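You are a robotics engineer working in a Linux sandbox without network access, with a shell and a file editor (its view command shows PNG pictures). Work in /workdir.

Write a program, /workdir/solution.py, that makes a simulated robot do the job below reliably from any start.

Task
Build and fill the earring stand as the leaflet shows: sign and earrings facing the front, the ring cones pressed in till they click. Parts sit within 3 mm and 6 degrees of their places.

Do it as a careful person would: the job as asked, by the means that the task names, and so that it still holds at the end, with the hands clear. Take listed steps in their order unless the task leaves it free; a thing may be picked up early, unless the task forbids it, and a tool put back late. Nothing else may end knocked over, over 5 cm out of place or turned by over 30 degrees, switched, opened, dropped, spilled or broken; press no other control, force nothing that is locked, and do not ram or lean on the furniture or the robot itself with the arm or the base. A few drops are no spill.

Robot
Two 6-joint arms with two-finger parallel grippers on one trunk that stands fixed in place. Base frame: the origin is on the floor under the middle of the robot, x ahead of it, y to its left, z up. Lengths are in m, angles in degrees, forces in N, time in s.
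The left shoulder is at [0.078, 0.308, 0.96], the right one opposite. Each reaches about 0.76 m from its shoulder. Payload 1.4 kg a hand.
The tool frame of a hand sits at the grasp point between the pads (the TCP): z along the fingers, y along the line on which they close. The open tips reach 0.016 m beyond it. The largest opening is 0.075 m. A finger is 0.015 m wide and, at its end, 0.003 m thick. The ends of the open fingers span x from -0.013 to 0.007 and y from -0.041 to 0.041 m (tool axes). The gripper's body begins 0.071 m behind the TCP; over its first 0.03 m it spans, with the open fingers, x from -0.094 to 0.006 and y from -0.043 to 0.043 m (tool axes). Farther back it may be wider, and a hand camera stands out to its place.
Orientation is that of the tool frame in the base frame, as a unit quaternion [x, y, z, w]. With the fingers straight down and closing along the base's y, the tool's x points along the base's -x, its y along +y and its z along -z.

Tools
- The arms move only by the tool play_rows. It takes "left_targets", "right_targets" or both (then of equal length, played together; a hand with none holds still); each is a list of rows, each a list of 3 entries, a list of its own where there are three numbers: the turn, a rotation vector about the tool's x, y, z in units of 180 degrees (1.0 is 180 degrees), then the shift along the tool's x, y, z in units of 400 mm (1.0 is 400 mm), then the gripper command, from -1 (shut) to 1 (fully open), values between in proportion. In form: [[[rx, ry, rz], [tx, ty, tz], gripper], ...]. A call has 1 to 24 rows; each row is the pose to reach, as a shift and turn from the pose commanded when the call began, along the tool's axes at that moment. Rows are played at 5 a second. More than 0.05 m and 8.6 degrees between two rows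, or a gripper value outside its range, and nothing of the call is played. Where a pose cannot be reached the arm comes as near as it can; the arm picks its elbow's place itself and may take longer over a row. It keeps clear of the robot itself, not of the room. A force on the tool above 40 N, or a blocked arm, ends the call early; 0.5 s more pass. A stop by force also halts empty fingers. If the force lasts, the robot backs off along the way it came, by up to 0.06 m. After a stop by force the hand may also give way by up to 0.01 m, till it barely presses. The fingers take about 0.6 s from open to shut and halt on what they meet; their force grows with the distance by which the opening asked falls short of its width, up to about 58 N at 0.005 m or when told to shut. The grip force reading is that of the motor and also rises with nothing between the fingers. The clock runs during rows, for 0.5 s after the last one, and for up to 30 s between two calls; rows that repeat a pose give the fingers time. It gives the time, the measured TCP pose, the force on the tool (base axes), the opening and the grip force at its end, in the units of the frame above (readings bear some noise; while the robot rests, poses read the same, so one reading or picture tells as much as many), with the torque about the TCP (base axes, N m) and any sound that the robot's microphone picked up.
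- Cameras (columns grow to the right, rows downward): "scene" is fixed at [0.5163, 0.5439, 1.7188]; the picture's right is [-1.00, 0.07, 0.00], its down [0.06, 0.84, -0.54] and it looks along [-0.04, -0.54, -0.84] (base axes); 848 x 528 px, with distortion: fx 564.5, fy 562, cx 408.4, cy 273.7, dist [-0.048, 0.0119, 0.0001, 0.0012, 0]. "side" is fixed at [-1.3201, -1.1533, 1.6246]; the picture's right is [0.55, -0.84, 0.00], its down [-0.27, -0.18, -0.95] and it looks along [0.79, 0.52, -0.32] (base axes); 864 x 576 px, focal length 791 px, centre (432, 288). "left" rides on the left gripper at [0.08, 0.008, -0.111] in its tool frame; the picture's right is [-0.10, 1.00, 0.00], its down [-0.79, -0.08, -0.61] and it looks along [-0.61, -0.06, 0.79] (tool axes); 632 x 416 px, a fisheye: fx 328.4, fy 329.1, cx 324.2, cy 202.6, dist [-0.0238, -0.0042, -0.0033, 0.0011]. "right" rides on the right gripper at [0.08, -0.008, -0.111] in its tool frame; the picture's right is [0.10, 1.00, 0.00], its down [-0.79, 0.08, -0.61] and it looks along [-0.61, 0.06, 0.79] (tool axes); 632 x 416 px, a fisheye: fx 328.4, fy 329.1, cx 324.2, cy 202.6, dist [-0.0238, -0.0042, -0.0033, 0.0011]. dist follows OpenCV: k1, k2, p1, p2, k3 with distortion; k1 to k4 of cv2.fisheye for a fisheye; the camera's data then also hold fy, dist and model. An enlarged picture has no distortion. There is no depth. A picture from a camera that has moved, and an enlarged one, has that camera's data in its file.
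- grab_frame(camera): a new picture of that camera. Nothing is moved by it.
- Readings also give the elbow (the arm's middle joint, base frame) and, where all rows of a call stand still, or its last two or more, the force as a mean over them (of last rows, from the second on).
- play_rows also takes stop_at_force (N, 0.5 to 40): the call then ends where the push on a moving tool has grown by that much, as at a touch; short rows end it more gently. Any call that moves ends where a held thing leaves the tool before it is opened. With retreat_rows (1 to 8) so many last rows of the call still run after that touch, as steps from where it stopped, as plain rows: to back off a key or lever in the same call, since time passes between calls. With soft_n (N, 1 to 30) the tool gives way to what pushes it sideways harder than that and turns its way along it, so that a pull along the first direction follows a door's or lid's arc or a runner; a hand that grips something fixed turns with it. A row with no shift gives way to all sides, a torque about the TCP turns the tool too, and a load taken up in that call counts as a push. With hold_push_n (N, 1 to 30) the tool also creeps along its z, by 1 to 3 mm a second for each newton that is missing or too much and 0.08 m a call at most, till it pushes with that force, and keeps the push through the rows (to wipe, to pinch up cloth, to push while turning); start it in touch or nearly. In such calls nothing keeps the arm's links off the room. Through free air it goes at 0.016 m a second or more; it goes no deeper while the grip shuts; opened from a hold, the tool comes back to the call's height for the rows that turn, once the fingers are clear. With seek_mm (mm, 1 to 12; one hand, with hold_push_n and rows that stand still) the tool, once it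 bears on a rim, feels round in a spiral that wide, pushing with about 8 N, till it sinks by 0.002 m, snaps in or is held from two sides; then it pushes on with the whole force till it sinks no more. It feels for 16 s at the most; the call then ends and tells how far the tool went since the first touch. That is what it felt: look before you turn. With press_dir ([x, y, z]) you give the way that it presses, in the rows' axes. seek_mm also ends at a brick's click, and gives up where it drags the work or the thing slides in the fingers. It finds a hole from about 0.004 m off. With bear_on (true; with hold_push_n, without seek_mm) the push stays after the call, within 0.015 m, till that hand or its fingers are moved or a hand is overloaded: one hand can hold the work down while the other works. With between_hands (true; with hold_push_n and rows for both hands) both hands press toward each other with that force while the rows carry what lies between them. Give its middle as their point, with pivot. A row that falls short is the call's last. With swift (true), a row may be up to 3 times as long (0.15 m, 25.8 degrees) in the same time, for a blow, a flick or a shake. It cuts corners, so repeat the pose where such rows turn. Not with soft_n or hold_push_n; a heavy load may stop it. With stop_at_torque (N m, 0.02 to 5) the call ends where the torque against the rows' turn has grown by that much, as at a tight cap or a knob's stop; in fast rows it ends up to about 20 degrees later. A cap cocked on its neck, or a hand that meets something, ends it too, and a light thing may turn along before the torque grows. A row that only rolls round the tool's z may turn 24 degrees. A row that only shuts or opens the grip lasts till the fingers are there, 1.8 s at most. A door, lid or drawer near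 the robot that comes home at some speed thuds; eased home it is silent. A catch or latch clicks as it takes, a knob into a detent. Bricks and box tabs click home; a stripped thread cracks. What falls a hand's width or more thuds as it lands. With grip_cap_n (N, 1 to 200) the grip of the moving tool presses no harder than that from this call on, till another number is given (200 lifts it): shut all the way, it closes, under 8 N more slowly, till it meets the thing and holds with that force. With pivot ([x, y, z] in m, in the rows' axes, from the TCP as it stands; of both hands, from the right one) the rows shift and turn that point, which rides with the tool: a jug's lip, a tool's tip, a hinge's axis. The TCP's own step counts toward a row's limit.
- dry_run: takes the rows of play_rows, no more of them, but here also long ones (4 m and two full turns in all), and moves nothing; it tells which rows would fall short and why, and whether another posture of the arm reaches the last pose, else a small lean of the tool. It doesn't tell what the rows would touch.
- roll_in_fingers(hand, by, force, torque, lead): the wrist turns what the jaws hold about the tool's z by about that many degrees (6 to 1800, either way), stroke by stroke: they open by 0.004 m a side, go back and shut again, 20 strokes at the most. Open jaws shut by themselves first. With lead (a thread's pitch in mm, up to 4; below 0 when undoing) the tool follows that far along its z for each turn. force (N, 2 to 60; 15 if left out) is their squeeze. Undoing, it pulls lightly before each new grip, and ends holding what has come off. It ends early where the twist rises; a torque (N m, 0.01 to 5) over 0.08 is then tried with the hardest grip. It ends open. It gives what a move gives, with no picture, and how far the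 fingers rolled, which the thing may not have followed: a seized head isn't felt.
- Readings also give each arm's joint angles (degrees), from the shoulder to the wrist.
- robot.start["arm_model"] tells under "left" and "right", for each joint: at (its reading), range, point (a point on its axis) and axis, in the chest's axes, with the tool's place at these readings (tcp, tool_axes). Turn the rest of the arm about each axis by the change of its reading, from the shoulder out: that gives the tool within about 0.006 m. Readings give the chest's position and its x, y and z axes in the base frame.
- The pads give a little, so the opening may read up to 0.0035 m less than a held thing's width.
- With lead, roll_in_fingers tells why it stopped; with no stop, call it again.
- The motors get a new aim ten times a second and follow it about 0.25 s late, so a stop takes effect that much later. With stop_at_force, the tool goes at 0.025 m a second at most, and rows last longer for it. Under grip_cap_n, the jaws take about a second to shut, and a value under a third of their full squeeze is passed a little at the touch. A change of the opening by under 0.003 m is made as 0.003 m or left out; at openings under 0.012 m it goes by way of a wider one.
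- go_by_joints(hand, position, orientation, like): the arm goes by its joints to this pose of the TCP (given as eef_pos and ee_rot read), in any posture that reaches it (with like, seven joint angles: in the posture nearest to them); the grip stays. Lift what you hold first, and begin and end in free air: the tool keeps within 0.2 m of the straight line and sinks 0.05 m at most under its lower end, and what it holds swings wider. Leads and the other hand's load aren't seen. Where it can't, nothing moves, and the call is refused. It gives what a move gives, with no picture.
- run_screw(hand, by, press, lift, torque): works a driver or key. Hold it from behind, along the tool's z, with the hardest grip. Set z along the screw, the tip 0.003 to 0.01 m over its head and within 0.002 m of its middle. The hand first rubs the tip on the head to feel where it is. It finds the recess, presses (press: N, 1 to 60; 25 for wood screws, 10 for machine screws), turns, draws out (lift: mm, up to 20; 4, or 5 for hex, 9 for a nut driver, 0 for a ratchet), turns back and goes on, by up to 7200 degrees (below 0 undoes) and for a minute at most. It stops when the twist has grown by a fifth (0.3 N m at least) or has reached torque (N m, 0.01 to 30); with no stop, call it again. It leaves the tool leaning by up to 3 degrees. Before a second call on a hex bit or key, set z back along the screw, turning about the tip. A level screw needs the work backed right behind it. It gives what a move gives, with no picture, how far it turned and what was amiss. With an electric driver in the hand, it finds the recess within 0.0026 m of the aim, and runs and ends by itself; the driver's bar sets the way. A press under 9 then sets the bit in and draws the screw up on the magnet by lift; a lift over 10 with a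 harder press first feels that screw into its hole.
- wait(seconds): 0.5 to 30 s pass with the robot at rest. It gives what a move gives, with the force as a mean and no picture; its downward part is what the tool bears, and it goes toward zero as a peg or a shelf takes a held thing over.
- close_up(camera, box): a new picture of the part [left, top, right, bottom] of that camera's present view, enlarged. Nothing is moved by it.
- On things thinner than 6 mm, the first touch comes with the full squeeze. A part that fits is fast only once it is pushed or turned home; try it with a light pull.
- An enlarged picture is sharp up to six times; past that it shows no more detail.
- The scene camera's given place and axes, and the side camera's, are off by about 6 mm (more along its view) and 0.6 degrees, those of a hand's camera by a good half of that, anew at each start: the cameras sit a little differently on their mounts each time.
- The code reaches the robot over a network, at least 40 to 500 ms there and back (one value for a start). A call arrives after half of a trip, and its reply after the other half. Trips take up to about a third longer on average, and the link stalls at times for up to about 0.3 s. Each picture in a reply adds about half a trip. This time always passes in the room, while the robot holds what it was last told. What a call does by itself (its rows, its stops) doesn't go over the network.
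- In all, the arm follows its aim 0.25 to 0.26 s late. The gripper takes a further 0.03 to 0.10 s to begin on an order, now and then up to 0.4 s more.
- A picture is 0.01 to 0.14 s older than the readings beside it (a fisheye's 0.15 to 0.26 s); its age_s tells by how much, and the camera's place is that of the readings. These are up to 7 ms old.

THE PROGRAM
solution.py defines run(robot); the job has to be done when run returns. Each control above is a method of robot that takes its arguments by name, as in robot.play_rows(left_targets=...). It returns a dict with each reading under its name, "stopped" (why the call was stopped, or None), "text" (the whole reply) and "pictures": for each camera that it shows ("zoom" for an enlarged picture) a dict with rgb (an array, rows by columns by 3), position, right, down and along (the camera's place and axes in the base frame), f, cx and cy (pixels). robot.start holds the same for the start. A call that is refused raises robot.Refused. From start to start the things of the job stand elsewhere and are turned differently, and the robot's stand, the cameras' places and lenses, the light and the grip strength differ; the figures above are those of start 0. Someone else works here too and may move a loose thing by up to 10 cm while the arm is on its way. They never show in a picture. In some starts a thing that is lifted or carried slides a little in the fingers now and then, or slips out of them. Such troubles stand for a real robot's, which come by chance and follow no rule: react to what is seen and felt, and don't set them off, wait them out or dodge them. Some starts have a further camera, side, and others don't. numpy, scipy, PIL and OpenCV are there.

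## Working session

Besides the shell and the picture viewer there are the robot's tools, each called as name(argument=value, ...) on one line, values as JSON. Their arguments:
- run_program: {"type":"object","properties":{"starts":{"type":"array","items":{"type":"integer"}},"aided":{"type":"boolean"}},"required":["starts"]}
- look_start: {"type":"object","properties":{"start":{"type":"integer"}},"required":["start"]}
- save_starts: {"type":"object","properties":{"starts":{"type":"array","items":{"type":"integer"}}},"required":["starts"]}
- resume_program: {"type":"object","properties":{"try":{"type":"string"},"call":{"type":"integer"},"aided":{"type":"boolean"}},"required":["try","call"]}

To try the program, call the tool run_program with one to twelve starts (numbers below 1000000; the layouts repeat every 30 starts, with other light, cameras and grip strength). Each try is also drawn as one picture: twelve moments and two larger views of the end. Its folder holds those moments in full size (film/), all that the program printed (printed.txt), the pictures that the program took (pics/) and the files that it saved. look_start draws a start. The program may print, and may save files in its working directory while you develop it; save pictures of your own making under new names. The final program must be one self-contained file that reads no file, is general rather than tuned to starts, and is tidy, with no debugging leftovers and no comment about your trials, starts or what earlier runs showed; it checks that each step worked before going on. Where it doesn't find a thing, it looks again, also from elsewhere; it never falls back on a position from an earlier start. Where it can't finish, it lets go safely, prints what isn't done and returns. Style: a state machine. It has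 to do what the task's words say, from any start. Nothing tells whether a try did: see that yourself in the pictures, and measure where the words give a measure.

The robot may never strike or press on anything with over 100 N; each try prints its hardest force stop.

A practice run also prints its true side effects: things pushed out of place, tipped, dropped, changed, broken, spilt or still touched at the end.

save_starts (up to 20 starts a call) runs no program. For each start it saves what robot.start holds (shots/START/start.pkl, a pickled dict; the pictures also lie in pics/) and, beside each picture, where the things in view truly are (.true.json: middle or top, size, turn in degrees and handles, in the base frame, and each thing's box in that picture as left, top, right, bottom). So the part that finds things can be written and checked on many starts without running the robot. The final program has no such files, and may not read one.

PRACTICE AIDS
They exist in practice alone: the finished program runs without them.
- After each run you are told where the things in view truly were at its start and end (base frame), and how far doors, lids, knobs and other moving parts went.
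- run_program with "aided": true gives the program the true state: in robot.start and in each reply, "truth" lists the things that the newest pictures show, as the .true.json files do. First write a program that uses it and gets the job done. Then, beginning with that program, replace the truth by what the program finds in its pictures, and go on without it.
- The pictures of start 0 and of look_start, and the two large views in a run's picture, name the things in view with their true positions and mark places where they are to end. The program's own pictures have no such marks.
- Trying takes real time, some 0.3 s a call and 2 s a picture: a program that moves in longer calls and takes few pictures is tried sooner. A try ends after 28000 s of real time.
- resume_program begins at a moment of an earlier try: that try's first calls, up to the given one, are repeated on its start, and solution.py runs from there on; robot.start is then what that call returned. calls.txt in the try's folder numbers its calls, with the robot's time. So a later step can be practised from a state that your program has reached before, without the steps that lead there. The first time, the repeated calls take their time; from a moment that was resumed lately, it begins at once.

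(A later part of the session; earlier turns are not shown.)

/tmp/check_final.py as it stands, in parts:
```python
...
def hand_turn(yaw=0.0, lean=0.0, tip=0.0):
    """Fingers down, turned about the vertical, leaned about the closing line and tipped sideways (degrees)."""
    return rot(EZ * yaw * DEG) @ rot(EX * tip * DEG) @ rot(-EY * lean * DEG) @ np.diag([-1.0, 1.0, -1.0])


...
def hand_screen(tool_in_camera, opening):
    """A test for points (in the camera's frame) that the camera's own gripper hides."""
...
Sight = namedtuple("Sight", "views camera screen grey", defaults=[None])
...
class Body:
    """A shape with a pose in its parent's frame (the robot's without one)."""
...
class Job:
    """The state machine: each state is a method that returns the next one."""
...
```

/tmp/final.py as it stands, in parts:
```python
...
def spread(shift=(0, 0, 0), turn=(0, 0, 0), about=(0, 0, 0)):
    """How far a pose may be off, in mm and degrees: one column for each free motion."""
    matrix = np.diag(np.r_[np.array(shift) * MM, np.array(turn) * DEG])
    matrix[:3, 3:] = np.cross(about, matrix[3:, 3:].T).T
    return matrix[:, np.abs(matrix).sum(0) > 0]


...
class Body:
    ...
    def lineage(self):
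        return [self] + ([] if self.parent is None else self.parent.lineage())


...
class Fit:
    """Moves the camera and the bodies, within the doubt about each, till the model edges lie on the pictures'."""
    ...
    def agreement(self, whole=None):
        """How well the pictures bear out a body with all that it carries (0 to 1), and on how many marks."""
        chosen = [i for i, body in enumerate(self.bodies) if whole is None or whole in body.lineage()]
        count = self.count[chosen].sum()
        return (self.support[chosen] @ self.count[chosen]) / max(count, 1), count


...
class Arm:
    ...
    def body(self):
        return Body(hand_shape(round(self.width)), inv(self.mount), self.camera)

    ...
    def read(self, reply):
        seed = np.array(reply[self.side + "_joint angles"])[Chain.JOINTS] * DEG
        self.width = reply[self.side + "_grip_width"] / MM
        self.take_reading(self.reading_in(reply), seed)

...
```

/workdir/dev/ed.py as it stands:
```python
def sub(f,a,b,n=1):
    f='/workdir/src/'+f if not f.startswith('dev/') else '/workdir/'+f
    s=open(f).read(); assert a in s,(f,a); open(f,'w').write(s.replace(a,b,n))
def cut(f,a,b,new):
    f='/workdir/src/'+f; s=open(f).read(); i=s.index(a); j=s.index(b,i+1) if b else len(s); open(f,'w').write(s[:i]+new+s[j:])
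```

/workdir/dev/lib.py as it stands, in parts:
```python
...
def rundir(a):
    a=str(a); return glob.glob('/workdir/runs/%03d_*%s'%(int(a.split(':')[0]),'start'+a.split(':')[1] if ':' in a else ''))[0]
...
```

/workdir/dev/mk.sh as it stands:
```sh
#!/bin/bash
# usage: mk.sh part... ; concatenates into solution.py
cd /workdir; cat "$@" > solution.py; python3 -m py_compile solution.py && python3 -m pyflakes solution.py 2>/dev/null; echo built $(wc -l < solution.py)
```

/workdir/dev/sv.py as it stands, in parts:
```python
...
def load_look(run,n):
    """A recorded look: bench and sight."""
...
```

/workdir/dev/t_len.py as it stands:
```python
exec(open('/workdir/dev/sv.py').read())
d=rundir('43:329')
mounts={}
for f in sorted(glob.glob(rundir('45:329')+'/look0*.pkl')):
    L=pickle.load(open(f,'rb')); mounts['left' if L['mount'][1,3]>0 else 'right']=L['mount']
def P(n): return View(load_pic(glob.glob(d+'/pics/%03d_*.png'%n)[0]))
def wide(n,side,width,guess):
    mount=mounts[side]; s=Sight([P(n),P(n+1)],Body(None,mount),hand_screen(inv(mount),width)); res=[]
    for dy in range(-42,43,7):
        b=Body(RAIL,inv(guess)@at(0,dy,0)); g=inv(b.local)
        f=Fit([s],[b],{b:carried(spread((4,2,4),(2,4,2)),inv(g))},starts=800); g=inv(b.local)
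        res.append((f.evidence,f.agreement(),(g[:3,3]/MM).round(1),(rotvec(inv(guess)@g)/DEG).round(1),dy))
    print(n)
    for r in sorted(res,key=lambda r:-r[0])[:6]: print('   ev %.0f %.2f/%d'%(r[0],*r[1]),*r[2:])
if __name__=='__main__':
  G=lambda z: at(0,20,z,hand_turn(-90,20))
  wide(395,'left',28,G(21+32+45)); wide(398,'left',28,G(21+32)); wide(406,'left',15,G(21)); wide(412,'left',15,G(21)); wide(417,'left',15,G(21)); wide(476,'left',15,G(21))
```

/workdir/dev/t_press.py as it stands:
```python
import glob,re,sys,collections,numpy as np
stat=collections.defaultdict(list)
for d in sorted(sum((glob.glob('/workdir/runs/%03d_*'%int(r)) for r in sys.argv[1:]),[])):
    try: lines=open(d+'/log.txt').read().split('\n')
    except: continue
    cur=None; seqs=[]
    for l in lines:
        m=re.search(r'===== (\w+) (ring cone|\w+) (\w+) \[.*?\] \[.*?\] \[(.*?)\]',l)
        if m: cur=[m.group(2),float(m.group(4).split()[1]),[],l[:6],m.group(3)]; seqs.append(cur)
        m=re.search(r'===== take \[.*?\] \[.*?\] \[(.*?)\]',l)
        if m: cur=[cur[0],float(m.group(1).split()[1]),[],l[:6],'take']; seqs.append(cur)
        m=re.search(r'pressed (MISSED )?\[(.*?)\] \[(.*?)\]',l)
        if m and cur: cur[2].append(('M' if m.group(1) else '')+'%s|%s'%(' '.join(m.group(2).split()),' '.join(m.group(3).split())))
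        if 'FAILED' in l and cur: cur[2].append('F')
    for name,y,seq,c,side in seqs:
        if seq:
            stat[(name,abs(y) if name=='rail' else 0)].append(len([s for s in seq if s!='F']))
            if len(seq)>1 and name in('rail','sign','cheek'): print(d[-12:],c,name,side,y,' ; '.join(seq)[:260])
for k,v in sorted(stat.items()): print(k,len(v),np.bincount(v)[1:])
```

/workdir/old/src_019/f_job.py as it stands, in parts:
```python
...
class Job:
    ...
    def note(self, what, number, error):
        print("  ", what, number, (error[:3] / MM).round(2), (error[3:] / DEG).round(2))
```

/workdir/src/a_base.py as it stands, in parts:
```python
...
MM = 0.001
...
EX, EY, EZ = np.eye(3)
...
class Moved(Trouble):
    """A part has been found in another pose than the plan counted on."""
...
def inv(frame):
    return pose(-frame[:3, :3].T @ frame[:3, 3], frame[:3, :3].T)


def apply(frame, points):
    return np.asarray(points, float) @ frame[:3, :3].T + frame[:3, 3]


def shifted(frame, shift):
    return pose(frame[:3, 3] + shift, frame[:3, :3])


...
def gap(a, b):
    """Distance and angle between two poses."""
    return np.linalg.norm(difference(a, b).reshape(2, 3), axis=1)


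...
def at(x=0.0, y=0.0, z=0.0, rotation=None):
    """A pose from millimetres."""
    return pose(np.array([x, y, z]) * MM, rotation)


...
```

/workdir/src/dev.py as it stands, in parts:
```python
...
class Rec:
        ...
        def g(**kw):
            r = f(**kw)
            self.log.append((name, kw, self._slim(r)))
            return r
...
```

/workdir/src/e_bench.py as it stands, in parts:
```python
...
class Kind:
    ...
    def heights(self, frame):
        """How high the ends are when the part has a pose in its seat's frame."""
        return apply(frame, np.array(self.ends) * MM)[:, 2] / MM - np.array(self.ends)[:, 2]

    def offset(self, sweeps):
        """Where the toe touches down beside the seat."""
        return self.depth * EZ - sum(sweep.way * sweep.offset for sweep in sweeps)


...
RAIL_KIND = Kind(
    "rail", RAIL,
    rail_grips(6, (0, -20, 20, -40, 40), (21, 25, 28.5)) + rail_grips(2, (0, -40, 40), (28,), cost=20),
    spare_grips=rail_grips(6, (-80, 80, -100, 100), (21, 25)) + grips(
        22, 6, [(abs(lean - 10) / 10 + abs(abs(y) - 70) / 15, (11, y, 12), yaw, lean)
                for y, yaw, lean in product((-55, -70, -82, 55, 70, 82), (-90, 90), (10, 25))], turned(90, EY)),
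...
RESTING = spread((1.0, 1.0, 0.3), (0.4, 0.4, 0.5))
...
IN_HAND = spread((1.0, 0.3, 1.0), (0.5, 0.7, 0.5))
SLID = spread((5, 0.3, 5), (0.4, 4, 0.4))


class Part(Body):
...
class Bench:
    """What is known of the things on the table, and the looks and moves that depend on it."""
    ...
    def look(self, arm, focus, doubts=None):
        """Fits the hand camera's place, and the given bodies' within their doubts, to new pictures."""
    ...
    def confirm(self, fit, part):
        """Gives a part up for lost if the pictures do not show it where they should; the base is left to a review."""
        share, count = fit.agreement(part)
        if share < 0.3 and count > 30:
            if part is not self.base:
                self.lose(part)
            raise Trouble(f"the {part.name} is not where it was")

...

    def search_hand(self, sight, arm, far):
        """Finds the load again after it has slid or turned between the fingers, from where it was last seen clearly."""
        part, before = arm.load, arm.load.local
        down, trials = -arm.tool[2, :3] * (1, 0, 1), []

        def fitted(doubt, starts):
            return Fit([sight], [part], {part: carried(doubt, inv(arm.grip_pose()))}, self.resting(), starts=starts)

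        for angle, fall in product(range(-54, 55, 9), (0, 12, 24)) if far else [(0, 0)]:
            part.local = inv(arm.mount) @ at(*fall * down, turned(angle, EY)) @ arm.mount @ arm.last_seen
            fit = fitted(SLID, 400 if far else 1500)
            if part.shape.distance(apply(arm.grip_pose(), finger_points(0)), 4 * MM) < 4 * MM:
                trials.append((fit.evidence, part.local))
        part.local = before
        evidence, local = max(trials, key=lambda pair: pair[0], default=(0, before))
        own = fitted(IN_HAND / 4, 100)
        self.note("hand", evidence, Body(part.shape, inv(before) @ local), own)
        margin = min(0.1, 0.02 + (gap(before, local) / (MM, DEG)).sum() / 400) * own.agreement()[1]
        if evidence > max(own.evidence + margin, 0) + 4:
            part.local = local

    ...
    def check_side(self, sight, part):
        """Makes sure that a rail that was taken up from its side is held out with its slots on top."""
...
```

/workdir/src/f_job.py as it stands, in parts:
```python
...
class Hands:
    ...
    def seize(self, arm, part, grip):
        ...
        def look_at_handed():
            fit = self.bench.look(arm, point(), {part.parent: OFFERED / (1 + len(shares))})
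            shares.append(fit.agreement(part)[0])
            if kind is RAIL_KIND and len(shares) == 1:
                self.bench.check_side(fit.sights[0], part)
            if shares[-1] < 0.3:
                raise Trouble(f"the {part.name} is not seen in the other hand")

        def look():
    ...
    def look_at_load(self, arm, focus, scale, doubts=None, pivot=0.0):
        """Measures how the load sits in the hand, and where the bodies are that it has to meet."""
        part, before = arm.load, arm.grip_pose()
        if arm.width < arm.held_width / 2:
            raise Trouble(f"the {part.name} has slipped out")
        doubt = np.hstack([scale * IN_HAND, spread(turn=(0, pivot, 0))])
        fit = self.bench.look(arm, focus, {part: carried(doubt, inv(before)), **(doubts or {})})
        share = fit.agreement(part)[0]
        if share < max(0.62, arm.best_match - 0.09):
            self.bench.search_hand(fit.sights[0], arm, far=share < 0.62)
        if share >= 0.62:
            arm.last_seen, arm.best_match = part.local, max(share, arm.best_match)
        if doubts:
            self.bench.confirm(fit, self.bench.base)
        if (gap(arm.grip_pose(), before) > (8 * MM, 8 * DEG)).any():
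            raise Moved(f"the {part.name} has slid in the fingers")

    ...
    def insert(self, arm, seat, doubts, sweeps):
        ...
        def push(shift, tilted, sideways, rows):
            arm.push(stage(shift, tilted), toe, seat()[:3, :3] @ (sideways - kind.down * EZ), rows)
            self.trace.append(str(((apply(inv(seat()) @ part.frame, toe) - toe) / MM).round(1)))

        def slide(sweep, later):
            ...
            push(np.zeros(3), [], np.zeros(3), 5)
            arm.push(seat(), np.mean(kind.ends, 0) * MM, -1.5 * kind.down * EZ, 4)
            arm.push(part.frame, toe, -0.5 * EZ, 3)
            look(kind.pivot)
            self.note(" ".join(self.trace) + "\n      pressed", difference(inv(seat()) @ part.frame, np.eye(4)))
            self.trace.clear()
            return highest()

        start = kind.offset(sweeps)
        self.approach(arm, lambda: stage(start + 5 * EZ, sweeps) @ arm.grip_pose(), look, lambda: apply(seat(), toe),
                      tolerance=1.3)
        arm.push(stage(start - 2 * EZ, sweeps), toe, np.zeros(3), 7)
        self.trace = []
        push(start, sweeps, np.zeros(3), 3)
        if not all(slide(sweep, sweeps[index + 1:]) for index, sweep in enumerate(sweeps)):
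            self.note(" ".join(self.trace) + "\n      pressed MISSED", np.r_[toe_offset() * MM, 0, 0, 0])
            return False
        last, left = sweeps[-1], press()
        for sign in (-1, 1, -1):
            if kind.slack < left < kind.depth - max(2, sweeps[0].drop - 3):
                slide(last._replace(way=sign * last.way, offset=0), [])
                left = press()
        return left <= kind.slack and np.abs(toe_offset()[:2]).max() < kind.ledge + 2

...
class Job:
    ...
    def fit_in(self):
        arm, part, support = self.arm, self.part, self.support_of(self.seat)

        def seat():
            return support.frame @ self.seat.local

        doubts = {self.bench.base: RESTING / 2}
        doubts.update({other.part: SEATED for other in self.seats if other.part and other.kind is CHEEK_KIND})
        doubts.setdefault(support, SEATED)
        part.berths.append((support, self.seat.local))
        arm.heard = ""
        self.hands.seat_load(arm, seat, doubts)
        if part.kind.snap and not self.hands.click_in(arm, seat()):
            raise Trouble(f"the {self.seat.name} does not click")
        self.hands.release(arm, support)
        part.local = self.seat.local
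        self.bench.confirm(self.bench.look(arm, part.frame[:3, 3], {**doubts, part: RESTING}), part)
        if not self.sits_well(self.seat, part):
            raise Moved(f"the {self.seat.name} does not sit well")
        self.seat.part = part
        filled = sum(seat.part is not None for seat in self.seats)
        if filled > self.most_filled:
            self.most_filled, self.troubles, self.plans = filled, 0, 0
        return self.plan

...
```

```bash
cd /workdir; cp -r src old/src_045; cat dev/final.py | head -40; python3 - <<'EOF'
exec(open('/workdir/dev/ed.py').read())
sub('src/e_bench.py','''SLID = spread((5, 0.3, 5), (0.4, 4, 0.4))
''','''SLID = spread((5, 0.3, 5), (0.4, 4, 0.4))
LENGTHWISE = spread((0.5, 3, 1), (1, 0.5, 0.3))
''')
sub('src/e_bench.py','''    def search_hand(self, sight, arm, far):''','''    def search_along(self, sight, part):
        """A rail's long edges fit anywhere along it, so its ends are sought farther off. Gives how far it is moved."""
        if part.kind is not RAIL_KIND:
            return 0.0
        before, trials = part.local, []
        others = [body for body in self.bodies if part not in body.lineage()]
        for shift in range(-48, 49, 8):
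            part.local = before @ at(y=shift)
            evidence = Fit([sight], [part], {part: LENGTHWISE}, others, starts=200).evidence
            stays = shift == 0 or gap(part.local, before)[0] < 3 * MM
            trials.append((evidence + 12, before) if stays else (evidence, part.local))
        evidence, local = max(trials, key=lambda pair: pair[0])
        part.local = local if evidence > 25 else before
        if part.local is not before: self.note("ALONG", gap(part.local, before)[0] / MM, part, None)
        return gap(part.local, before)[0]

    def search_hand(self, sight, arm, far):''')
sub('src/f_job.py','''                self.bench.check_side(fit.sights[0], part)
            if shares[-1] < 0.3:''','''                self.bench.check_side(fit.sights[0], part)
            if self.bench.search_along(fit.sights[0], part) > 8 * MM:
                raise Moved(f"the {part.name} has slid in the other hand")
            if shares[-1] < 0.3:''')
sub('src/f_job.py','''        share = fit.agreement(part)[0]
        if share < max(0.62, arm.best_match - 0.09):''','''        share = fit.agreement(part)[0]
        self.bench.search_along(fit.sights[0], part)
        if share < max(0.62, arm.best_match - 0.09):''')
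sub('src/f_job.py','''        self.bench.confirm(self.bench.look(arm, part.frame[:3, 3], {**doubts, part: RESTING}), part)
''','''        fit = self.bench.look(arm, part.frame[:3, 3], {**doubts, part: RESTING})
        self.bench.confirm(fit, part)
        self.bench.search_along(fit.sights[0], part)
''')
sub('src/f_job.py','''        start = kind.offset(sweeps)
''','''        def coax(way):
            """Leads the higher end along a way, or back if it has gone too far: it may have lagged behind the other."""
            frame = inv(seat()) @ part.frame
            end = np.array(kind.ends[kind.heights(frame).argmax()]) * MM
            way = -way if (apply(frame, end) - end) @ way > 1.5 * MM else way
            force = seat()[:3, :3] @ (way * kind.sideways - kind.down / 2 * EZ)
            arm.push(shifted(part.frame, 2 * MM * seat()[:3, :3] @ way), end, force, 7)
            self.trace.append("C" + str(kind.heights(frame).round(1)) + str(kind.heights(inv(seat()) @ part.frame).round(1)))

        start = kind.offset(sweeps)
''')
sub('src/f_job.py','''                slide(last._replace(way=sign * last.way, offset=0), [])
''','''                if kind is RAIL_KIND:
                    coax(sweeps[0].way)
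                slide(last._replace(way=sign * last.way, offset=0), [])
''')
EOF
sed -n 1,60p src/a_base.py; grep -n "^def at" -A6 src/a_base.py
```

```text
# builds the final file: the core without the development notes
import re,ast,sys
src=''.join(open('/workdir/'+f).read() for f in open('/workdir/dev/core').read().split())
out=[l for l in src.split('\n') if not re.search(r'\.note\(|self\.trace',l)]
txt='\n'.join(out).rstrip('\n')+'\n\n\ndef run(robot):\n    Job(robot).run()\n'
open(sys.argv[1],'w').write(txt); tree=ast.parse(txt)
for i,l in enumerate(txt.split('\n'),1):
    if len(l)>120: print('long',i,len(l))
names=re.findall(r'[A-Za-z_]\w*',txt)
import collections; c=collections.Counter(names)
defs=set()
for n in ast.walk(tree):
    if isinstance(n,(ast.FunctionDef,ast.ClassDef)): defs.add(n.name)
    if isinstance(n,ast.Name) and isinstance(n.ctx,ast.Store): defs.add(n.id)
    if isinstance(n,ast.Attribute) and isinstance(n.ctx,ast.Store): defs.add(n.attr)
    if isinstance(n,ast.alias): defs.add(n.asname or n.name)
    if isinstance(n,ast.arg): defs.add(n.arg)
print('used once:',[d for d in defs if c[d]<2])
loads={n.attr for n in ast.walk(tree) if isinstance(n,ast.Attribute) and isinstance(n.ctx,ast.Load)}
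print('attrs never read:',{n.attr for n in ast.walk(tree) if isinstance(n,ast.Attribute) and isinstance(n.ctx,ast.Store)}-loads)
for f in ast.walk(tree):
    if isinstance(f,ast.FunctionDef):
        st={n.id for n in ast.walk(f) if isinstance(n,ast.Name) and isinstance(n.ctx,ast.Store)}|{a.arg for a in f.args.args}
        ld={n.id for n in ast.walk(f) if isinstance(n,ast.Name) and isinstance(n.ctx,ast.Load)}
        if st-ld-{'_','self'}: print('unused in',f.name,st-ld-{'_','self'})
print(len(txt.split('\n')),'lines')
"""Builds the earring stand and fills it as its leaflet shows.

The kit's shapes are fitted to the edges in the cameras' pictures. That tells where the parts are, how they sit in the
fingers and where the hands truly are. Each part is set down tilted beside its seat, slid till it catches, righted and
pressed home, and is then checked in a new picture. Job, at the end of the file, is the state machine that leads it all.
"""

import math
from collections import namedtuple
from contextlib import suppress
from dataclasses import dataclass
from functools import cached_property, lru_cache
from itertools import product

import cv2
import numpy as np
from scipy.spatial import ConvexHull
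from scipy.spatial.transform import Rotation

MM = 0.001
DEG = math.pi / 180
EX, EY, EZ = np.eye(3)


class Trouble(Exception):
    """A step did not work out."""


class Moved(Trouble):
    """A part has been found in another pose than the plan counted on."""


# ---------------------------------------------------------------- poses and kinematics


def rot(vector):
    return cv2.Rodrigues(np.asarray(vector, float))[0]


def rotvec(matrix):
    sine = np.array([matrix[2, 1] - matrix[1, 2], matrix[0, 2] - matrix[2, 0], matrix[1, 0] - matrix[0, 1]]) / 2
    angle = math.atan2(np.linalg.norm(sine), (np.trace(matrix[:3, :3]) - 1) / 2)
    return sine / np.sinc(angle / math.pi) if angle < 3 else Rotation.from_matrix(matrix[:3, :3]).as_rotvec()


def pose(position=(0, 0, 0), rotation=None):
    result = np.eye(4)
    result[:3, 3] = position
    if rotation is not None:
        result[:3, :3] = rotation
    return result


def inv(frame):
    return pose(-frame[:3, :3].T @ frame[:3, 3], frame[:3, :3].T)


def apply(frame, points):
    return np.asarray(points, float) @ frame[:3, :3].T + frame[:3, 3]

90:def at(x=0.0, y=0.0, z=0.0, rotation=None):
91-    """A pose from millimetres."""
92-    return pose(np.array([x, y, z]) * MM, rotation)
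93-
94-
95-def turned(degrees, axis=EZ):
96-    return rot(axis * degrees * DEG)Traceback (most recent call last):
  File "<stdin>", line 2, in <module>
  File "<string>", line 3, in sub
FileNotFoundError: [Errno 2] No such file or directory: '/workdir/src/src/e_bench.py'
```

```bash
cd /workdir; python3 - <<'EOF'
exec(open('/workdir/dev/ed.py').read())
sub('e_bench.py','''SLID = spread((5, 0.3, 5), (0.4, 4, 0.4))
''','''SLID = spread((5, 0.3, 5), (0.4, 4, 0.4))
LENGTHWISE = spread((0.5, 3, 1), (1, 0.5, 0.3))
''')
sub('e_bench.py','''    def search_hand(self, sight, arm, far):''','''    def search_along(self, sight, part):
        """A rail's long edges fit anywhere along it, so its ends are sought farther off. Gives how far it has moved."""
        if part.kind is not RAIL_KIND:
            return 0.0
        before, others = part.local, [body for body in self.bodies if part not in body.lineage()]
        own = Fit([sight], [part], {part: LENGTHWISE / 3}, others, starts=200).evidence
        trials = [(max(own, 12) + 13, before)]
        for shift in range(-48, 49, 8):
            part.local = before @ at(y=shift)
            trials.append((Fit([sight], [part], {part: LENGTHWISE}, others, starts=200).evidence, part.local))
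        self.note("along %.0f" % own, max(t[0] for t in trials[1:]), Body(part.shape, inv(before) @ max(trials[1:], key=lambda pair: pair[0])[1]), None)
        part.local = max(trials, key=lambda pair: pair[0])[1]
        return gap(part.local, before)[0]

    def search_hand(self, sight, arm, far):''')
sub('f_job.py','''                self.bench.check_side(fit.sights[0], part)
            if shares[-1] < 0.3:''','''                self.bench.check_side(fit.sights[0], part)
            if self.bench.search_along(fit.sights[0], part) > 8 * MM:
                raise Moved(f"the {part.name} has slid in the other hand")
            if shares[-1] < 0.3:''')
sub('f_job.py','''        share = fit.agreement(part)[0]
        if share < max(0.62, arm.best_match - 0.09):''','''        share = fit.agreement(part)[0]
        self.bench.search_along(fit.sights[0], part)
        if share < max(0.62, arm.best_match - 0.09):''')
sub('f_job.py','''        self.bench.confirm(self.bench.look(arm, part.frame[:3, 3], {**doubts, part: RESTING}), part)
''','''        fit = self.bench.look(arm, part.frame[:3, 3], {**doubts, part: RESTING})
        self.bench.confirm(fit, part)
        self.bench.search_along(fit.sights[0], part)
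''')
sub('f_job.py','''        start = kind.offset(sweeps)
''','''        def coax(way):
            """Leads the higher end on along a way, as it may have lagged behind the other; back, if it is too far."""
            frame = inv(seat()) @ part.frame
            end = np.array(kind.ends[kind.heights(frame).argmax()]) * MM
            way = seat()[:3, :3] @ (-way if (apply(frame, end) - end) @ way > 1.5 * MM else way)
            arm.push(shifted(part.frame, 2 * MM * way), end, kind.sideways * way - kind.down / 2 * EZ, 7)
            self.trace.append("C" + str(kind.heights(frame).round(1)) + str(kind.heights(inv(seat()) @ part.frame).round(1)))

        start = kind.offset(sweeps)
''')
sub('f_job.py','''                slide(last._replace(way=sign * last.way, offset=0), [])
''','''                if kind is RAIL_KIND:
                    coax(sweeps[0].way)
                slide(last._replace(way=sign * last.way, offset=0), [])
''')
EOF
grep -n "^def shifted" -A3 src/a_base.py
cat > dev/t_along3.py <<'EOF'
exec(open('/workdir/dev/sv.py').read())
cv2.setNumThreads(1)
last=[None]
Bench.note=lambda s,w,v,body,fit: last.__setitem__(0,(float(w.split()[1]),v,(body.frame[:3,3]/MM).round(1)))
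out=[]
for run,n,what,name,res,t in pickle.load(open(sys.argv[1],'rb')):
    if name!='rail': continue
    b,s=load_look(run,n); L=pickle.load(open(rundir(run)+'/look%03d.pkl'%n,'rb'))
    if what=='held': fr=[f for _,f,_,h in L['parts'] if h][0]
    elif what=='offer': fr=[f for nm,f,_,h in L['parts'] if nm=='rail' and f[2,3]>0.885][0]
    else:
        p=[f for _,f,_,h in pickle.load(open(rundir(run)+'/look%03d.pkl'%(n-1),'rb'))['parts'] if h][0]; fr=[f for nm,f,_,h in L['parts'] if nm=='rail' and gap(f,p)[0]<0.02][0]
    part=next(p for p in b.parts if np.allclose(p.frame,fr)); g=b.search_along(s,part); out.append((last[0][1]-last[0][0],run,n,what,g/MM,last[0]))
print(len(out))
for o in sorted(out,key=lambda o:-o[0])[:14]: print('%.0f'%o[0],*o[1:4],'moved %.1f'%o[4],'own %.0f best %.0f'%o[5][:2],o[5][2])
EOF
export OMP_NUM_THREADS=1 OPENBLAS_NUM_THREADS=1; python3 dev/t_along3.py /tmp/al1.pkl > /tmp/o1 2>&1 & python3 dev/t_along3.py /tmp/al2.pkl > /tmp/o2 2>&1; wait; cat /tmp/o1 /tmp/o2
```

```text
62:def shifted(frame, shift):
63-    return pose(frame[:3, 3] + shift, frame[:3, :3])
64-
65-
713
27 45:320 50 held moved 0.0 own -13 best 14 [ -0.4 -21.5   1. ]
25 40:255 71 held moved 6.7 own 63 best 88 [ 0.  -6.7 -0.5]
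25 40:255 68 held moved 6.4 own 61 best 86 [-0.1 -6.4 -0.7]
24 40:255 70 held moved 6.9 own 66 best 90 [-0.1 -6.8 -0.6]
24 40:255 69 held moved 7.0 own 69 best 93 [-0.1 -7.  -0.6]
23 34:216 52 held moved 1.6 own 68 best 91 [-0.3 -0.4 -1.5]
16 34:219 39 held moved 0.3 own 70 best 86 [0.1 0.3 0.1]
15 45:329 60 offer moved 6.4 own 54 best 69 [ 0.  -6.2 -1.6]
12 40:260 64 held moved 0.0 own 84 best 96 [0.1 0.1 0. ]
9 34:217 17 held moved 0.0 own 35 best 44 [-0.2 -1.5 -1.4]
9 34:217 16 held moved 0.0 own 32 best 41 [-0.1 -2.1 -1.1]
8 40:246 55 held moved 0.0 own 87 best 95 [-0.   0.8 -0.9]
6 40:259 50 after moved 0.0 own 101 best 107 [0.1 5.9 0.8]
6 45:329 66 held moved 0.0 own 89 best 95 [ 0.3 -0.5 -0.3]
607
31 38:240 12 after moved 0.6 own 100 best 131 [ 0.2 -0.4  0.3]
23 38:238 61 after moved 0.3 own 102 best 125 [ 0.2 -0.2  0.2]
17 39:247 46 held moved 1.1 own 88 best 105 [-0.2 -0.1 -1.1]
16 38:239 49 held moved 0.1 own 95 best 111 [ 0.1 -0.1  0. ]
12 39:247 45 held moved 0.0 own 87 best 99 [-0.2  0.2 -1.3]
12 39:253 53 held moved 0.0 own 108 best 120 [ 0.1  0.  -0. ]
6 39:244 44 after moved 0.0 own 114 best 120 [-0.4 -0.2  0.2]
6 38:240 65 after moved 0.0 own 113 best 119 [-0.2 -0.1  0.1]
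5 38:239 74 held moved 0.0 own 93 best 98 [-0.3 -0.3 -0.2]
5 38:236 13 after moved 0.0 own 99 best 104 [0.1 0.1 0. ]
4 38:239 72 held moved 0.0 own 85 best 89 [0.2 0.2 0.1]
4 38:240 56 after moved 0.0 own 120 best 124 [-0.3 -0.2  0.1]
4 38:239 73 held moved 0.0 own 91 best 95 [ 0.2 -0.2 -0.1]
4 38:240 55 held moved 0.0 own 103 best 107 [-0.2 -0.1  0.1]
```

```bash
cd /workdir; cat > dev/t_len4.py <<'EOF'
__name__='x'
exec(open('/workdir/dev/t_len.py').read())
Bench.note=lambda s,w,v,body,fit: print('  ',w,'%.0f'%v,(body.frame[:3,3]/MM).round(1))
b=Bench(at(z=-3000),[]); r=b.rails[0]; b.lost.remove(r); r.parent=None
for n,w,z,x in ((395,28,101,-4),(398,28,57,0),(406,15,24,0),(412,15,24,0),(417,15,24,0)):
  for y in (40,20):
    s=Sight([P(n),P(n+1)],Body(None,mounts['left']),hand_screen(inv(mounts['left']),w)); r.local=inv(at(x,y,z,hand_turn(-90,22 if n==395 else 20.5)))
    print(n,y,'moved %.1f'%(b.search_along(s,r)/MM),(inv(r.local)[:3,3]/MM).round(1))
EOF
python3 dev/t_len4.py; grep -B6 -A8 "look050" runs/045_start320/log.txt | cut -c1-200
cat > dev/e19.py <<'EOF'
Job.PATIENCE=5
class Again(Job):
    rounds=0
    def plan(self):
        rails=[s for s in self.seats if s.kind is RAIL_KIND]
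        n=sum(s.part is not None for s in rails)
        if n and not any(a.load for a in self.arms) and self.seat.part:
            done=self.__dict__.setdefault('done',{}); k=self.seat.name; done[k]=done.get(k,0)+1
            if done[k]<=(3,5,2)[rails.index(self.seat)]:
                self.seat.part=None; self.most_filled-=1
            elif n==3: return self.finish
        return Job.plan(self)
def experiment(robot):
    RAIL_KIND.grips=[g._replace(cost=g.cost-(12 if abs(g.frame[1,3])>0.03 else 0)) for g in RAIL_KIND.grips]
    job=Again(robot); job.run()
EOF
dev/mk.sh $(cat dev/core) src/dev.py dev/e19.py
```

```text
   along -55 -5 [-2.3 -7.1  0.3]
395 40 moved 0.0 [ -4.  40. 101.]
   along -56 -14 [-2.5  9.9  0.2]
395 20 moved 0.0 [ -4.  20. 101.]
   along 58 119 [  0.5 -18.4   0.8]
398 40 moved 18.4 [-0.5 57.7 57. ]
   along 56 119 [  0.5 -38.4   0.8]
398 20 moved 38.4 [-0.5 57.6 57. ]
   along 35 82 [  0.2 -15.   -0.5]
406 40 moved 15.0 [ 0.1 54.9 24.8]
   along 23 82 [  0.2 -35.1  -0.5]
406 20 moved 35.1 [ 0.1 54.9 24.8]
   along 31 96 [  0.3 -14.9  -0.5]
412 40 moved 14.9 [ 0.1 54.8 24.6]
   along 18 96 [  0.3 -34.9  -0.6]
412 20 moved 34.9 [ 0.1 54.9 24.7]
   along 59 112 [  0.4 -14.9  -0.5]
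417 40 moved 14.9 [ 0.  54.8 24.6]
   along 34 112 [  0.4 -34.9  -0.5]
417 20 moved 34.9 [ 0.1 54.9 24.7]
[206]       ~nearby 71 rail 70.40 [427. 334. 751.] [ 1. -0. 90.] 
[209]      look048 l 0.75/784 cam 0.6 0.1 rail 0.80/363 moved 0.8 0.4 0.2s
[209]    hover [ 1.5  1.4 -0.1] [ 0.1 -0.5  0.3]
[211]    grip 15.1 [-0.2 -0.5  0.3] [-0.  -0.1 -0.1]
[213]    lifted [ 5.9  0.7 16.7] [-0.1 -1.4  0. ]
[216]      look049 l 0.77/751 cam 0.8 0.1 rail 0.86/277 moved 1.4 0.3 0.2s
[222]      look050 l 0.58/1039 cam 3.4 0.7 rail 0.34/307 moved 0.4 0.3 base 0.69/410 moved 1.3 0.2 cheek 0.59/94 moved 0.4 0.6 cheek 0.72/268 moved 0.1 0.2 2.5s
[222]       ~hand  108.31 [ 0. -0.  9.] [ 7.  0. -0.] 0.35/308 ev -14
[225]      look051 l 0.74/1030 cam 0.6 0.3 rail 0.85/278 moved 0.2 0.1 base 0.70/530 moved 0.7 0.2 cheek 0.78/58 moved 0.1 0.7 cheek 0.70/423 moved 0.3 0.1 0.6s
[225]    hover [-2.   1.8 -0.3] [0.7 0.1 0. ]
[228]      look052 l 0.73/1032 cam 0.9 0.2 rail 0.83/278 moved 0.0 0.0 base 0.69/539 moved 0.3 0.1 cheek 0.81/57 moved 0.1 0.5 cheek 0.68/430 moved 0.1 0.0 0.7s
[228]    hover [-0.4 -0.3  0.6] [-0.1  0.1 -0.1]
[243]      look053 l 0.73/887 cam 1.4 0.2 rail 0.82/271 moved 0.2 0.5 base 0.72/429 moved 0.1 0.2 cheek 0.73/33 moved 0.2 0.6 cheek 0.72/359 moved 0.2 0.1 0.7s
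[243]    [ 2.6 -3.3 10.2] [ 1.  -4.9 10.3] [-0.3 -5.6 10.5] [-5.1 -3.2  6.2] [-4.3 -4.7  4.2] [-0.8  0.3  4.2] [-0.7  4.8  3.4] [-0.6  8.8 -1.1] [-1.   7.  -1.2] [-2.4  1.4 -1.1]
      pressed [ 0.1 -0.2  1.1] [-0.2  0.1  0. ]
built 2229
```

run_program(starts=[319,310,259,290], aided=true)

```text
start 319: the program ran to its end; ended at 1221 s after 772 calls; force stops 0; side effects: none; picture: runs/046_start319/film.png
truly, at the start (base frame, m): stepped cheek middle [0.538, 0.29, 0.843], turned -90.0 degrees; stepped cheek middle [0.538, 0.345, 0.843], turned -90.0 degrees; slotted card rail middle [0.327, 0.34, 0.763], turned -83.0 degrees; slotted card rail middle [0.375, 0.1, 0.763], turned -90.0 degrees; slotted card rail middle [0.407, -0.224, 0.763], turned -72.0 degrees; earring sign middle [0.525, 0.455, 0.777], turned 0.0 degrees; red earring card middle [0.472, -0.239, 0.783], turned -90.0 degrees; blue earring card middle [0.472, -0.167, 0.783], turned -90.0 degrees; green earring card middle [0.472, -0.095, 0.783], turned -90.0 degrees; green earring card middle [0.527, -0.095, 0.783], turned -90.0 degrees; red earring card middle [0.527, -0.239, 0.783], turned -90.0 degrees; blue earring card middle [0.527, -0.167, 0.783], turned -90.0 degrees; blue earring card middle [0.582, -0.167, 0.783], turned -90.0 degrees; green earring card middle [0.582, -0.095, 0.783], turned -90.0 degrees; red earring card middle [0.582, -0.239, 0.783], turned -90.0 degrees; ring cone middle [0.505, 0.4, 0.787], turned -90.0 degrees
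truly, at the end (base frame, m): stepped cheek middle [0.449, -0.01, 0.847], turned -89.0 degrees; stepped cheek middle [0.446, 0.186, 0.847], turned -89.0 degrees; slotted card rail middle [0.395, 0.087, 0.794], turned -89.0 degrees; slotted card rail middle [0.471, 0.088, 0.85], turned 91.0 degrees; slotted card rail middle [0.433, 0.088, 0.822], turned -89.0 degrees; earring sign middle [0.525, 0.455, 0.777], turned 0.0 degrees; red earring card middle [0.472, -0.239, 0.783], turned -90.0 degrees; blue earring card middle [0.472, -0.167, 0.783], turned -90.0 degrees; green earring card middle [0.472, -0.095, 0.783], turned -90.0 degrees; green earring card middle [0.527, -0.095, 0.783], turned -90.0 degrees; red earring card middle [0.527, -0.239, 0.783], turned -90.0 degrees; blue earring card middle [0.527, -0.167, 0.783], turned -90.0 degrees; blue earring card middle [0.582, -0.167, 0.783], turned -90.0 degrees; green earring card middle [0.582, -0.095, 0.783], turned -90.0 degrees; red earring card middle [0.582, -0.239, 0.783], turned -90.0 degrees; ring cone middle [0.505, 0.4, 0.787], turned -90.0 degrees
The earring stand is built and filled.

start 310: the program ran to its end; ended at 1333 s after 808 calls; force stops 0; side effects: none; picture: runs/046_start310/film.png
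truly, at the start (base frame, m): stepped cheek middle [0.538, 0.29, 0.843], turned -90.0 degrees; stepped cheek middle [0.538, 0.345, 0.843], turned -90.0 degrees; slotted card rail middle [0.294, 0.352, 0.748], turned -90.0 degrees; slotted card rail middle [0.352, 0.066, 0.763], turned -90.0 degrees; slotted card rail middle [0.385, -0.165, 0.763], turned -90.0 degrees; earring sign middle [0.525, 0.455, 0.777], turned 0.0 degrees; red earring card middle [0.472, -0.239, 0.783], turned -90.0 degrees; blue earring card middle [0.472, -0.167, 0.783], turned -90.0 degrees; green earring card middle [0.472, -0.095, 0.783], turned -90.0 degrees; green earring card middle [0.527, -0.095, 0.783], turned -90.0 degrees; red earring card middle [0.527, -0.239, 0.783], turned -90.0 degrees; blue earring card middle [0.527, -0.167, 0.783], turned -90.0 degrees; blue earring card middle [0.582, -0.167, 0.783], turned -90.0 degrees; green earring card middle [0.582, -0.095, 0.783], turned -90.0 degrees; red earring card middle [0.582, -0.239, 0.783], turned -90.0 degrees; ring cone middle [0.505, 0.4, 0.787], turned -90.0 degrees
truly, at the end (base frame, m): stepped cheek middle [0.441, -0.009, 0.847], turned -90.0 degrees; stepped cheek middle [0.44, 0.187, 0.847], turned -90.0 degrees; slotted card rail middle [0.388, 0.088, 0.794], turned 90.0 degrees; slotted card rail middle [0.464, 0.089, 0.85], turned 90.0 degrees; slotted card rail middle [0.425, 0.089, 0.822], turned 90.0 degrees; earring sign middle [0.525, 0.455, 0.777], turned 0.0 degrees; red earring card middle [0.472, -0.239, 0.783], turned -90.0 degrees; blue earring card middle [0.472, -0.167, 0.783], turned -90.0 degrees; green earring card middle [0.472, -0.095, 0.783], turned -90.0 degrees; green earring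 card middle [0.527, -0.095, 0.783], turned -90.0 degrees; red earring card middle [0.527, -0.239, 0.783], turned -90.0 degrees; blue earring card middle [0.527, -0.167, 0.783], turned -90.0 degrees; blue earring card middle [0.582, -0.167, 0.783], turned -90.0 degrees; green earring card middle [0.582, -0.095, 0.783], turned -90.0 degrees; red earring card middle [0.582, -0.239, 0.783], turned -90.0 degrees; ring cone middle [0.505, 0.4, 0.787], turned -90.0 degrees
fetch: the rail is not where it was
The earring stand is built and filled.

start 259: the program ran to its end; ended at 1190 s after 771 calls; force stops 0; side effects: none; picture: runs/046_start259/film.png
truly, at the start (base frame, m): stepped cheek middle [0.538, 0.29, 0.843], turned -90.0 degrees; stepped cheek middle [0.538, 0.345, 0.843], turned -90.0 degrees; slotted card rail middle [0.327, 0.34, 0.763], turned -83.0 degrees; slotted card rail middle [0.375, 0.1, 0.763], turned -90.0 degrees; slotted card rail middle [0.407, -0.224, 0.763], turned -72.0 degrees; earring sign middle [0.525, 0.455, 0.777], turned 0.0 degrees; red earring card middle [0.472, -0.239, 0.783], turned -90.0 degrees; blue earring card middle [0.472, -0.167, 0.783], turned -90.0 degrees; green earring card middle [0.472, -0.095, 0.783], turned -90.0 degrees; green earring card middle [0.527, -0.095, 0.783], turned -90.0 degrees; red earring card middle [0.527, -0.239, 0.783], turned -90.0 degrees; blue earring card middle [0.527, -0.167, 0.783], turned -90.0 degrees; blue earring card middle [0.582, -0.167, 0.783], turned -90.0 degrees; green earring card middle [0.582, -0.095, 0.783], turned -90.0 degrees; red earring card middle [0.582, -0.239, 0.783], turned -90.0 degrees; ring cone middle [0.505, 0.4, 0.787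], turned -90.0 degrees
truly, at the end (base frame, m): stepped cheek middle [0.439, -0.009, 0.847], turned -90.0 degrees; stepped cheek middle [0.438, 0.187, 0.847], turned -90.0 degrees; slotted card rail middle [0.385, 0.089, 0.794], turned -90.0 degrees; slotted card rail middle [0.462, 0.089, 0.85], turned 90.0 degrees; slotted card rail middle [0.423, 0.089, 0.822], turned -90.0 degrees; earring sign middle [0.525, 0.456, 0.777], turned 0.0 degrees; red earring card middle [0.472, -0.238, 0.783], turned -90.0 degrees; blue earring card middle [0.472, -0.166, 0.783], turned -90.0 degrees; green earring card middle [0.472, -0.094, 0.783], turned -90.0 degrees; green earring card middle [0.527, -0.094, 0.783], turned -90.0 degrees; red earring card middle [0.527, -0.238, 0.783], turned -90.0 degrees; blue earring card middle [0.527, -0.166, 0.783], turned -90.0 degrees; blue earring card middle [0.582, -0.166, 0.783], turned -90.0 degrees; green earring card middle [0.582, -0.094, 0.783], turned -90.0 degrees; red earring card middle [0.582, -0.238, 0.783], turned -90.0 degrees; ring cone middle [0.505, 0.401, 0.787], turned -90.0 degrees
fetch: the rail is not where it was
The earring stand is built and filled.

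start 290: the program ran to its end; ended at 1262 s after 783 calls; force stops 0; side effects: none; picture: runs/046_start290/film.png
truly, at the start (base frame, m): stepped cheek middle [0.538, 0.09, 0.843], turned -90.0 degrees; stepped cheek middle [0.538, 0.145, 0.843], turned -90.0 degrees; slotted card rail middle [0.37, 0.165, 0.763], turned -90.0 degrees; slotted card rail middle [0.354, -0.15, 0.763], turned -118.0 degrees; slotted card rail middle [0.43, -0.502, 0.763], turned 98.0 degrees; earring sign middle [0.525, 0.255, 0.777], turned 0.0 degrees; red earring card middle [0.472, -0.439, 0.783], turned -90.0 degrees; blue earring card middle [0.472, -0.367, 0.783], turned -90.0 degrees; green earring card middle [0.472, -0.295, 0.783], turned -90.0 degrees; green earring card middle [0.527, -0.295, 0.783], turned -90.0 degrees; red earring card middle [0.527, -0.439, 0.783], turned -90.0 degrees; blue earring card middle [0.527, -0.367, 0.783], turned -90.0 degrees; blue earring card middle [0.582, -0.367, 0.783], turned -90.0 degrees; green earring card middle [0.582, -0.295, 0.783], turned -90.0 degrees; red earring card middle [0.582, -0.439, 0.783], turned -90.0 degrees; ring cone middle [0.505, 0.2, 0.787], turned -90.0 degrees
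truly, at the end (base frame, m): stepped cheek middle [0.442, -0.162, 0.847], turned -89.0 degrees; stepped cheek middle [0.438, 0.034, 0.847], turned -89.0 degrees; slotted card rail middle [0.424, -0.065, 0.822], turned -89.0 degrees; slotted card rail middle [0.463, -0.064, 0.85], turned -89.0 degrees; slotted card rail middle [0.386, -0.065, 0.794], turned -89.0 degrees; earring sign middle [0.525, 0.255, 0.777], turned 0.0 degrees; red earring card middle [0.472, -0.439, 0.783], turned -90.0 degrees; blue earring card middle [0.472, -0.367, 0.783], turned -90.0 degrees; green earring card middle [0.472, -0.295, 0.783], turned -90.0 degrees; green earring card middle [0.527, -0.295, 0.783], turned -90.0 degrees; red earring card middle [0.527, -0.439, 0.783], turned -90.0 degrees; blue earring card middle [0.527, -0.367, 0.783], turned -90.0 degrees; blue earring card middle [0.582, -0.367, 0.783], turned -90.0 degrees; green earring card middle [0.582, -0.295, 0.783], turned -90.0 degrees; red earring card middle [0.582, -0.439, 0.783], turned -90.0 degrees; ring cone middle [0.505, 0.2, 0.787], turned -90.0 degrees
The earring stand is built and filled.
```

```bash
cd /workdir; cp old/final_043.py solution.py; python3 dev/t_press.py 46; grep -h -o "^\[[0-9]*\]\|C\[[^]]*\]\[[^]]*\]" runs/046_*/log.txt | grep C | tr '\n' ' '; echo; grep -h "~along" runs/046_*/log.txt | awk '{d=$4-$3; if (d>10) print}' | cut -c1-120; grep -h "TROUBLE" runs/046_*/log.txt
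```

```text
046_start259 [189]  rail left 40.0 -1.7 2.5 3.3|-1.7 0.5 -0.5 ; 0.2 1.6 0.2|-0.1 -0. 0.1
046_start259 [390]  rail right -40.0 0.7 0. 3.3|-1.5 -0.7 0.2 ; -0.6 -2.5 0.4|0.1 0.2 -0.2
046_start259 [443]  rail left 40.0 -0.4 3.6 3.9|1.5 0.1 -0.4 ; -1.2 0.8 -0.2|0.5 0.5 -0.2
046_start290 [289]  rail right -40.0 0.4 0.5 5.5|-0.2 -0.2 0.2 ; 0.1 -3.9 0.1|0. 0.3 0.1
046_start290 [510]  rail right 40.0 0.3 3.3 3.6|1.4 0.2 -0.3 ; -0.6 -0.8 0.9|-0.8 0.6 -0.1
046_start310 [415]  rail left -40.0 0.8 -1.1 3.1|-1.7 0.2 0.4 ; 0.3 0.1 -0.5|-0.2 -0.6 0.1
046_start310 [466]  rail left -40.0 0.8 -1.6 7.5|-1.9 -0. 0.3 ; F ; -0.1 -0.5 -0.8|-0.3 0.4 -0.3
046_start310 [609]  rail left -40.0 0.3 -3.6 3.2|-1.6 0.7 0.2 ; -0.6 -1.1 -0.5|-0.4 0.1 -0.1
046_start310 [758]  rail left -40.0 0.1 -0.2 2.8|-1.5 0.3 0.4 ; -0.6 -0.9 -0.7|-0.4 -0. 0.
046_start319 [365]  rail right -40.0 1.3 0.4 3.1|-1.6 -0. 0.4 ; -0.4 0.1 0.4|-0. 0.5 0.3
046_start319 [462]  rail left -40.0 0.3 -0.5 2.8|-2.2 0.8 0.4 ; -0.3 -1.4 -0.2|-0.2 0.6 0.
046_start319 [674]  rail left -40.0 0.2 0.3 3.5|-1.2 0.5 0.3 ; -0.2 -0.6 -0.3|-0.3 0.3 0.3
046_start319 [722]  rail left -40.0 0.5 1.1 4.2|-1. 0.8 0.2 ; -0.5 0.9 0.1|-0.2 0.8 0.1
('cheek', 0) 8 [8]
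('rail', 40.0) 52 [39 13]
C[6.1 0.4][3.  0.3] C[6.  0.7][5.4 0.9] C[1.3 6.5][1.5 5.8] C[5.8 5.2][2.5 5. ] C[1.1 6.1][0.2 4.9] C[6.1 0.1][ 4.9 -0.5] C[5.8 0.5][ 4.7 -0.4] C[5.3 0.2][ 4.3 -0.3] C[5.8 0.3][ 4.7 -0.4] C[ 6.6 -1. ][ 5.5 -1.2] C[5.5 1.5][3.9 0.7] C[5.9 2.5][4.6 1.3] 
[769]       ~along 99  123.04 [ 0.  0. 11.] [ 0. -0.  0.] 
[378]    TROUBLE the rail is not where it was [0. 0. 0.] [0. 0. 0.]
[353]    TROUBLE the rail is not where it was [0. 0. 0.] [0. 0. 0.]
```

```bash
cd /workdir; python3 dev/final.py /workdir/solution.py; python3 -m py_compile solution.py; diff old/final_043.py solution.py; cp -r src old/src_046; cp solution.py old/final_047.py; ls runs | grep -c "start3[3-9]"
```

```text
used once: []
attrs never read: set()
unused in outline {'eye'}
2122 lines
1069a1070
> LENGTHWISE = spread((0.5, 3, 1), (1, 0.5, 0.3))
1415a1417,1429
>     def search_along(self, sight, part):
>         """A rail's long edges fit anywhere along it, so its ends are sought farther off. Gives how far it has moved."""
>         if part.kind is not RAIL_KIND:
>             return 0.0
>         before, others = part.local, [body for body in self.bodies if part not in body.lineage()]
>         own = Fit([sight], [part], {part: LENGTHWISE / 3}, others, starts=200).evidence
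>         trials = [(max(own, 12) + 13, before)]
>         for shift in range(-48, 49, 8):
>             part.local = before @ at(y=shift)
>             trials.append((Fit([sight], [part], {part: LENGTHWISE}, others, starts=200).evidence, part.local))
>         part.local = max(trials, key=lambda pair: pair[0])[1]
>         return gap(part.local, before)[0]
> 
1572a1587,1588
>             if self.bench.search_along(fit.sights[0], part) > 8 * MM:
>                 raise Moved(f"the {part.name} has slid in the other hand")
1602a1619
>         self.bench.search_along(fit.sights[0], part)
1737a1755,1761
>         def coax(way):
>             """Leads the higher end on along a way, as it may have lagged behind the other; back, if it is too far."""
>             frame = inv(seat()) @ part.frame
>             end = np.array(kind.ends[kind.heights(frame).argmax()]) * MM
>             way = seat()[:3, :3] @ (-way if (apply(frame, end) - end) @ way > 1.5 * MM else way)
>             arm.push(shifted(part.frame, 2 * MM * way), end, kind.sideways * way - kind.down / 2 * EZ, 7)
> 
1747a1772,1773
>                 if kind is RAIL_KIND:
>                     coax(sweeps[0].way)
2042c2068,2070
<         self.bench.confirm(self.bench.look(arm, part.frame[:3, 3], {**doubts, part: RESTING}), part)
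---
>         fit = self.bench.look(arm, part.frame[:3, 3], {**doubts, part: RESTING})
>         self.bench.confirm(fit, part)
>         self.bench.search_along(fit.sights[0], part)
12
```

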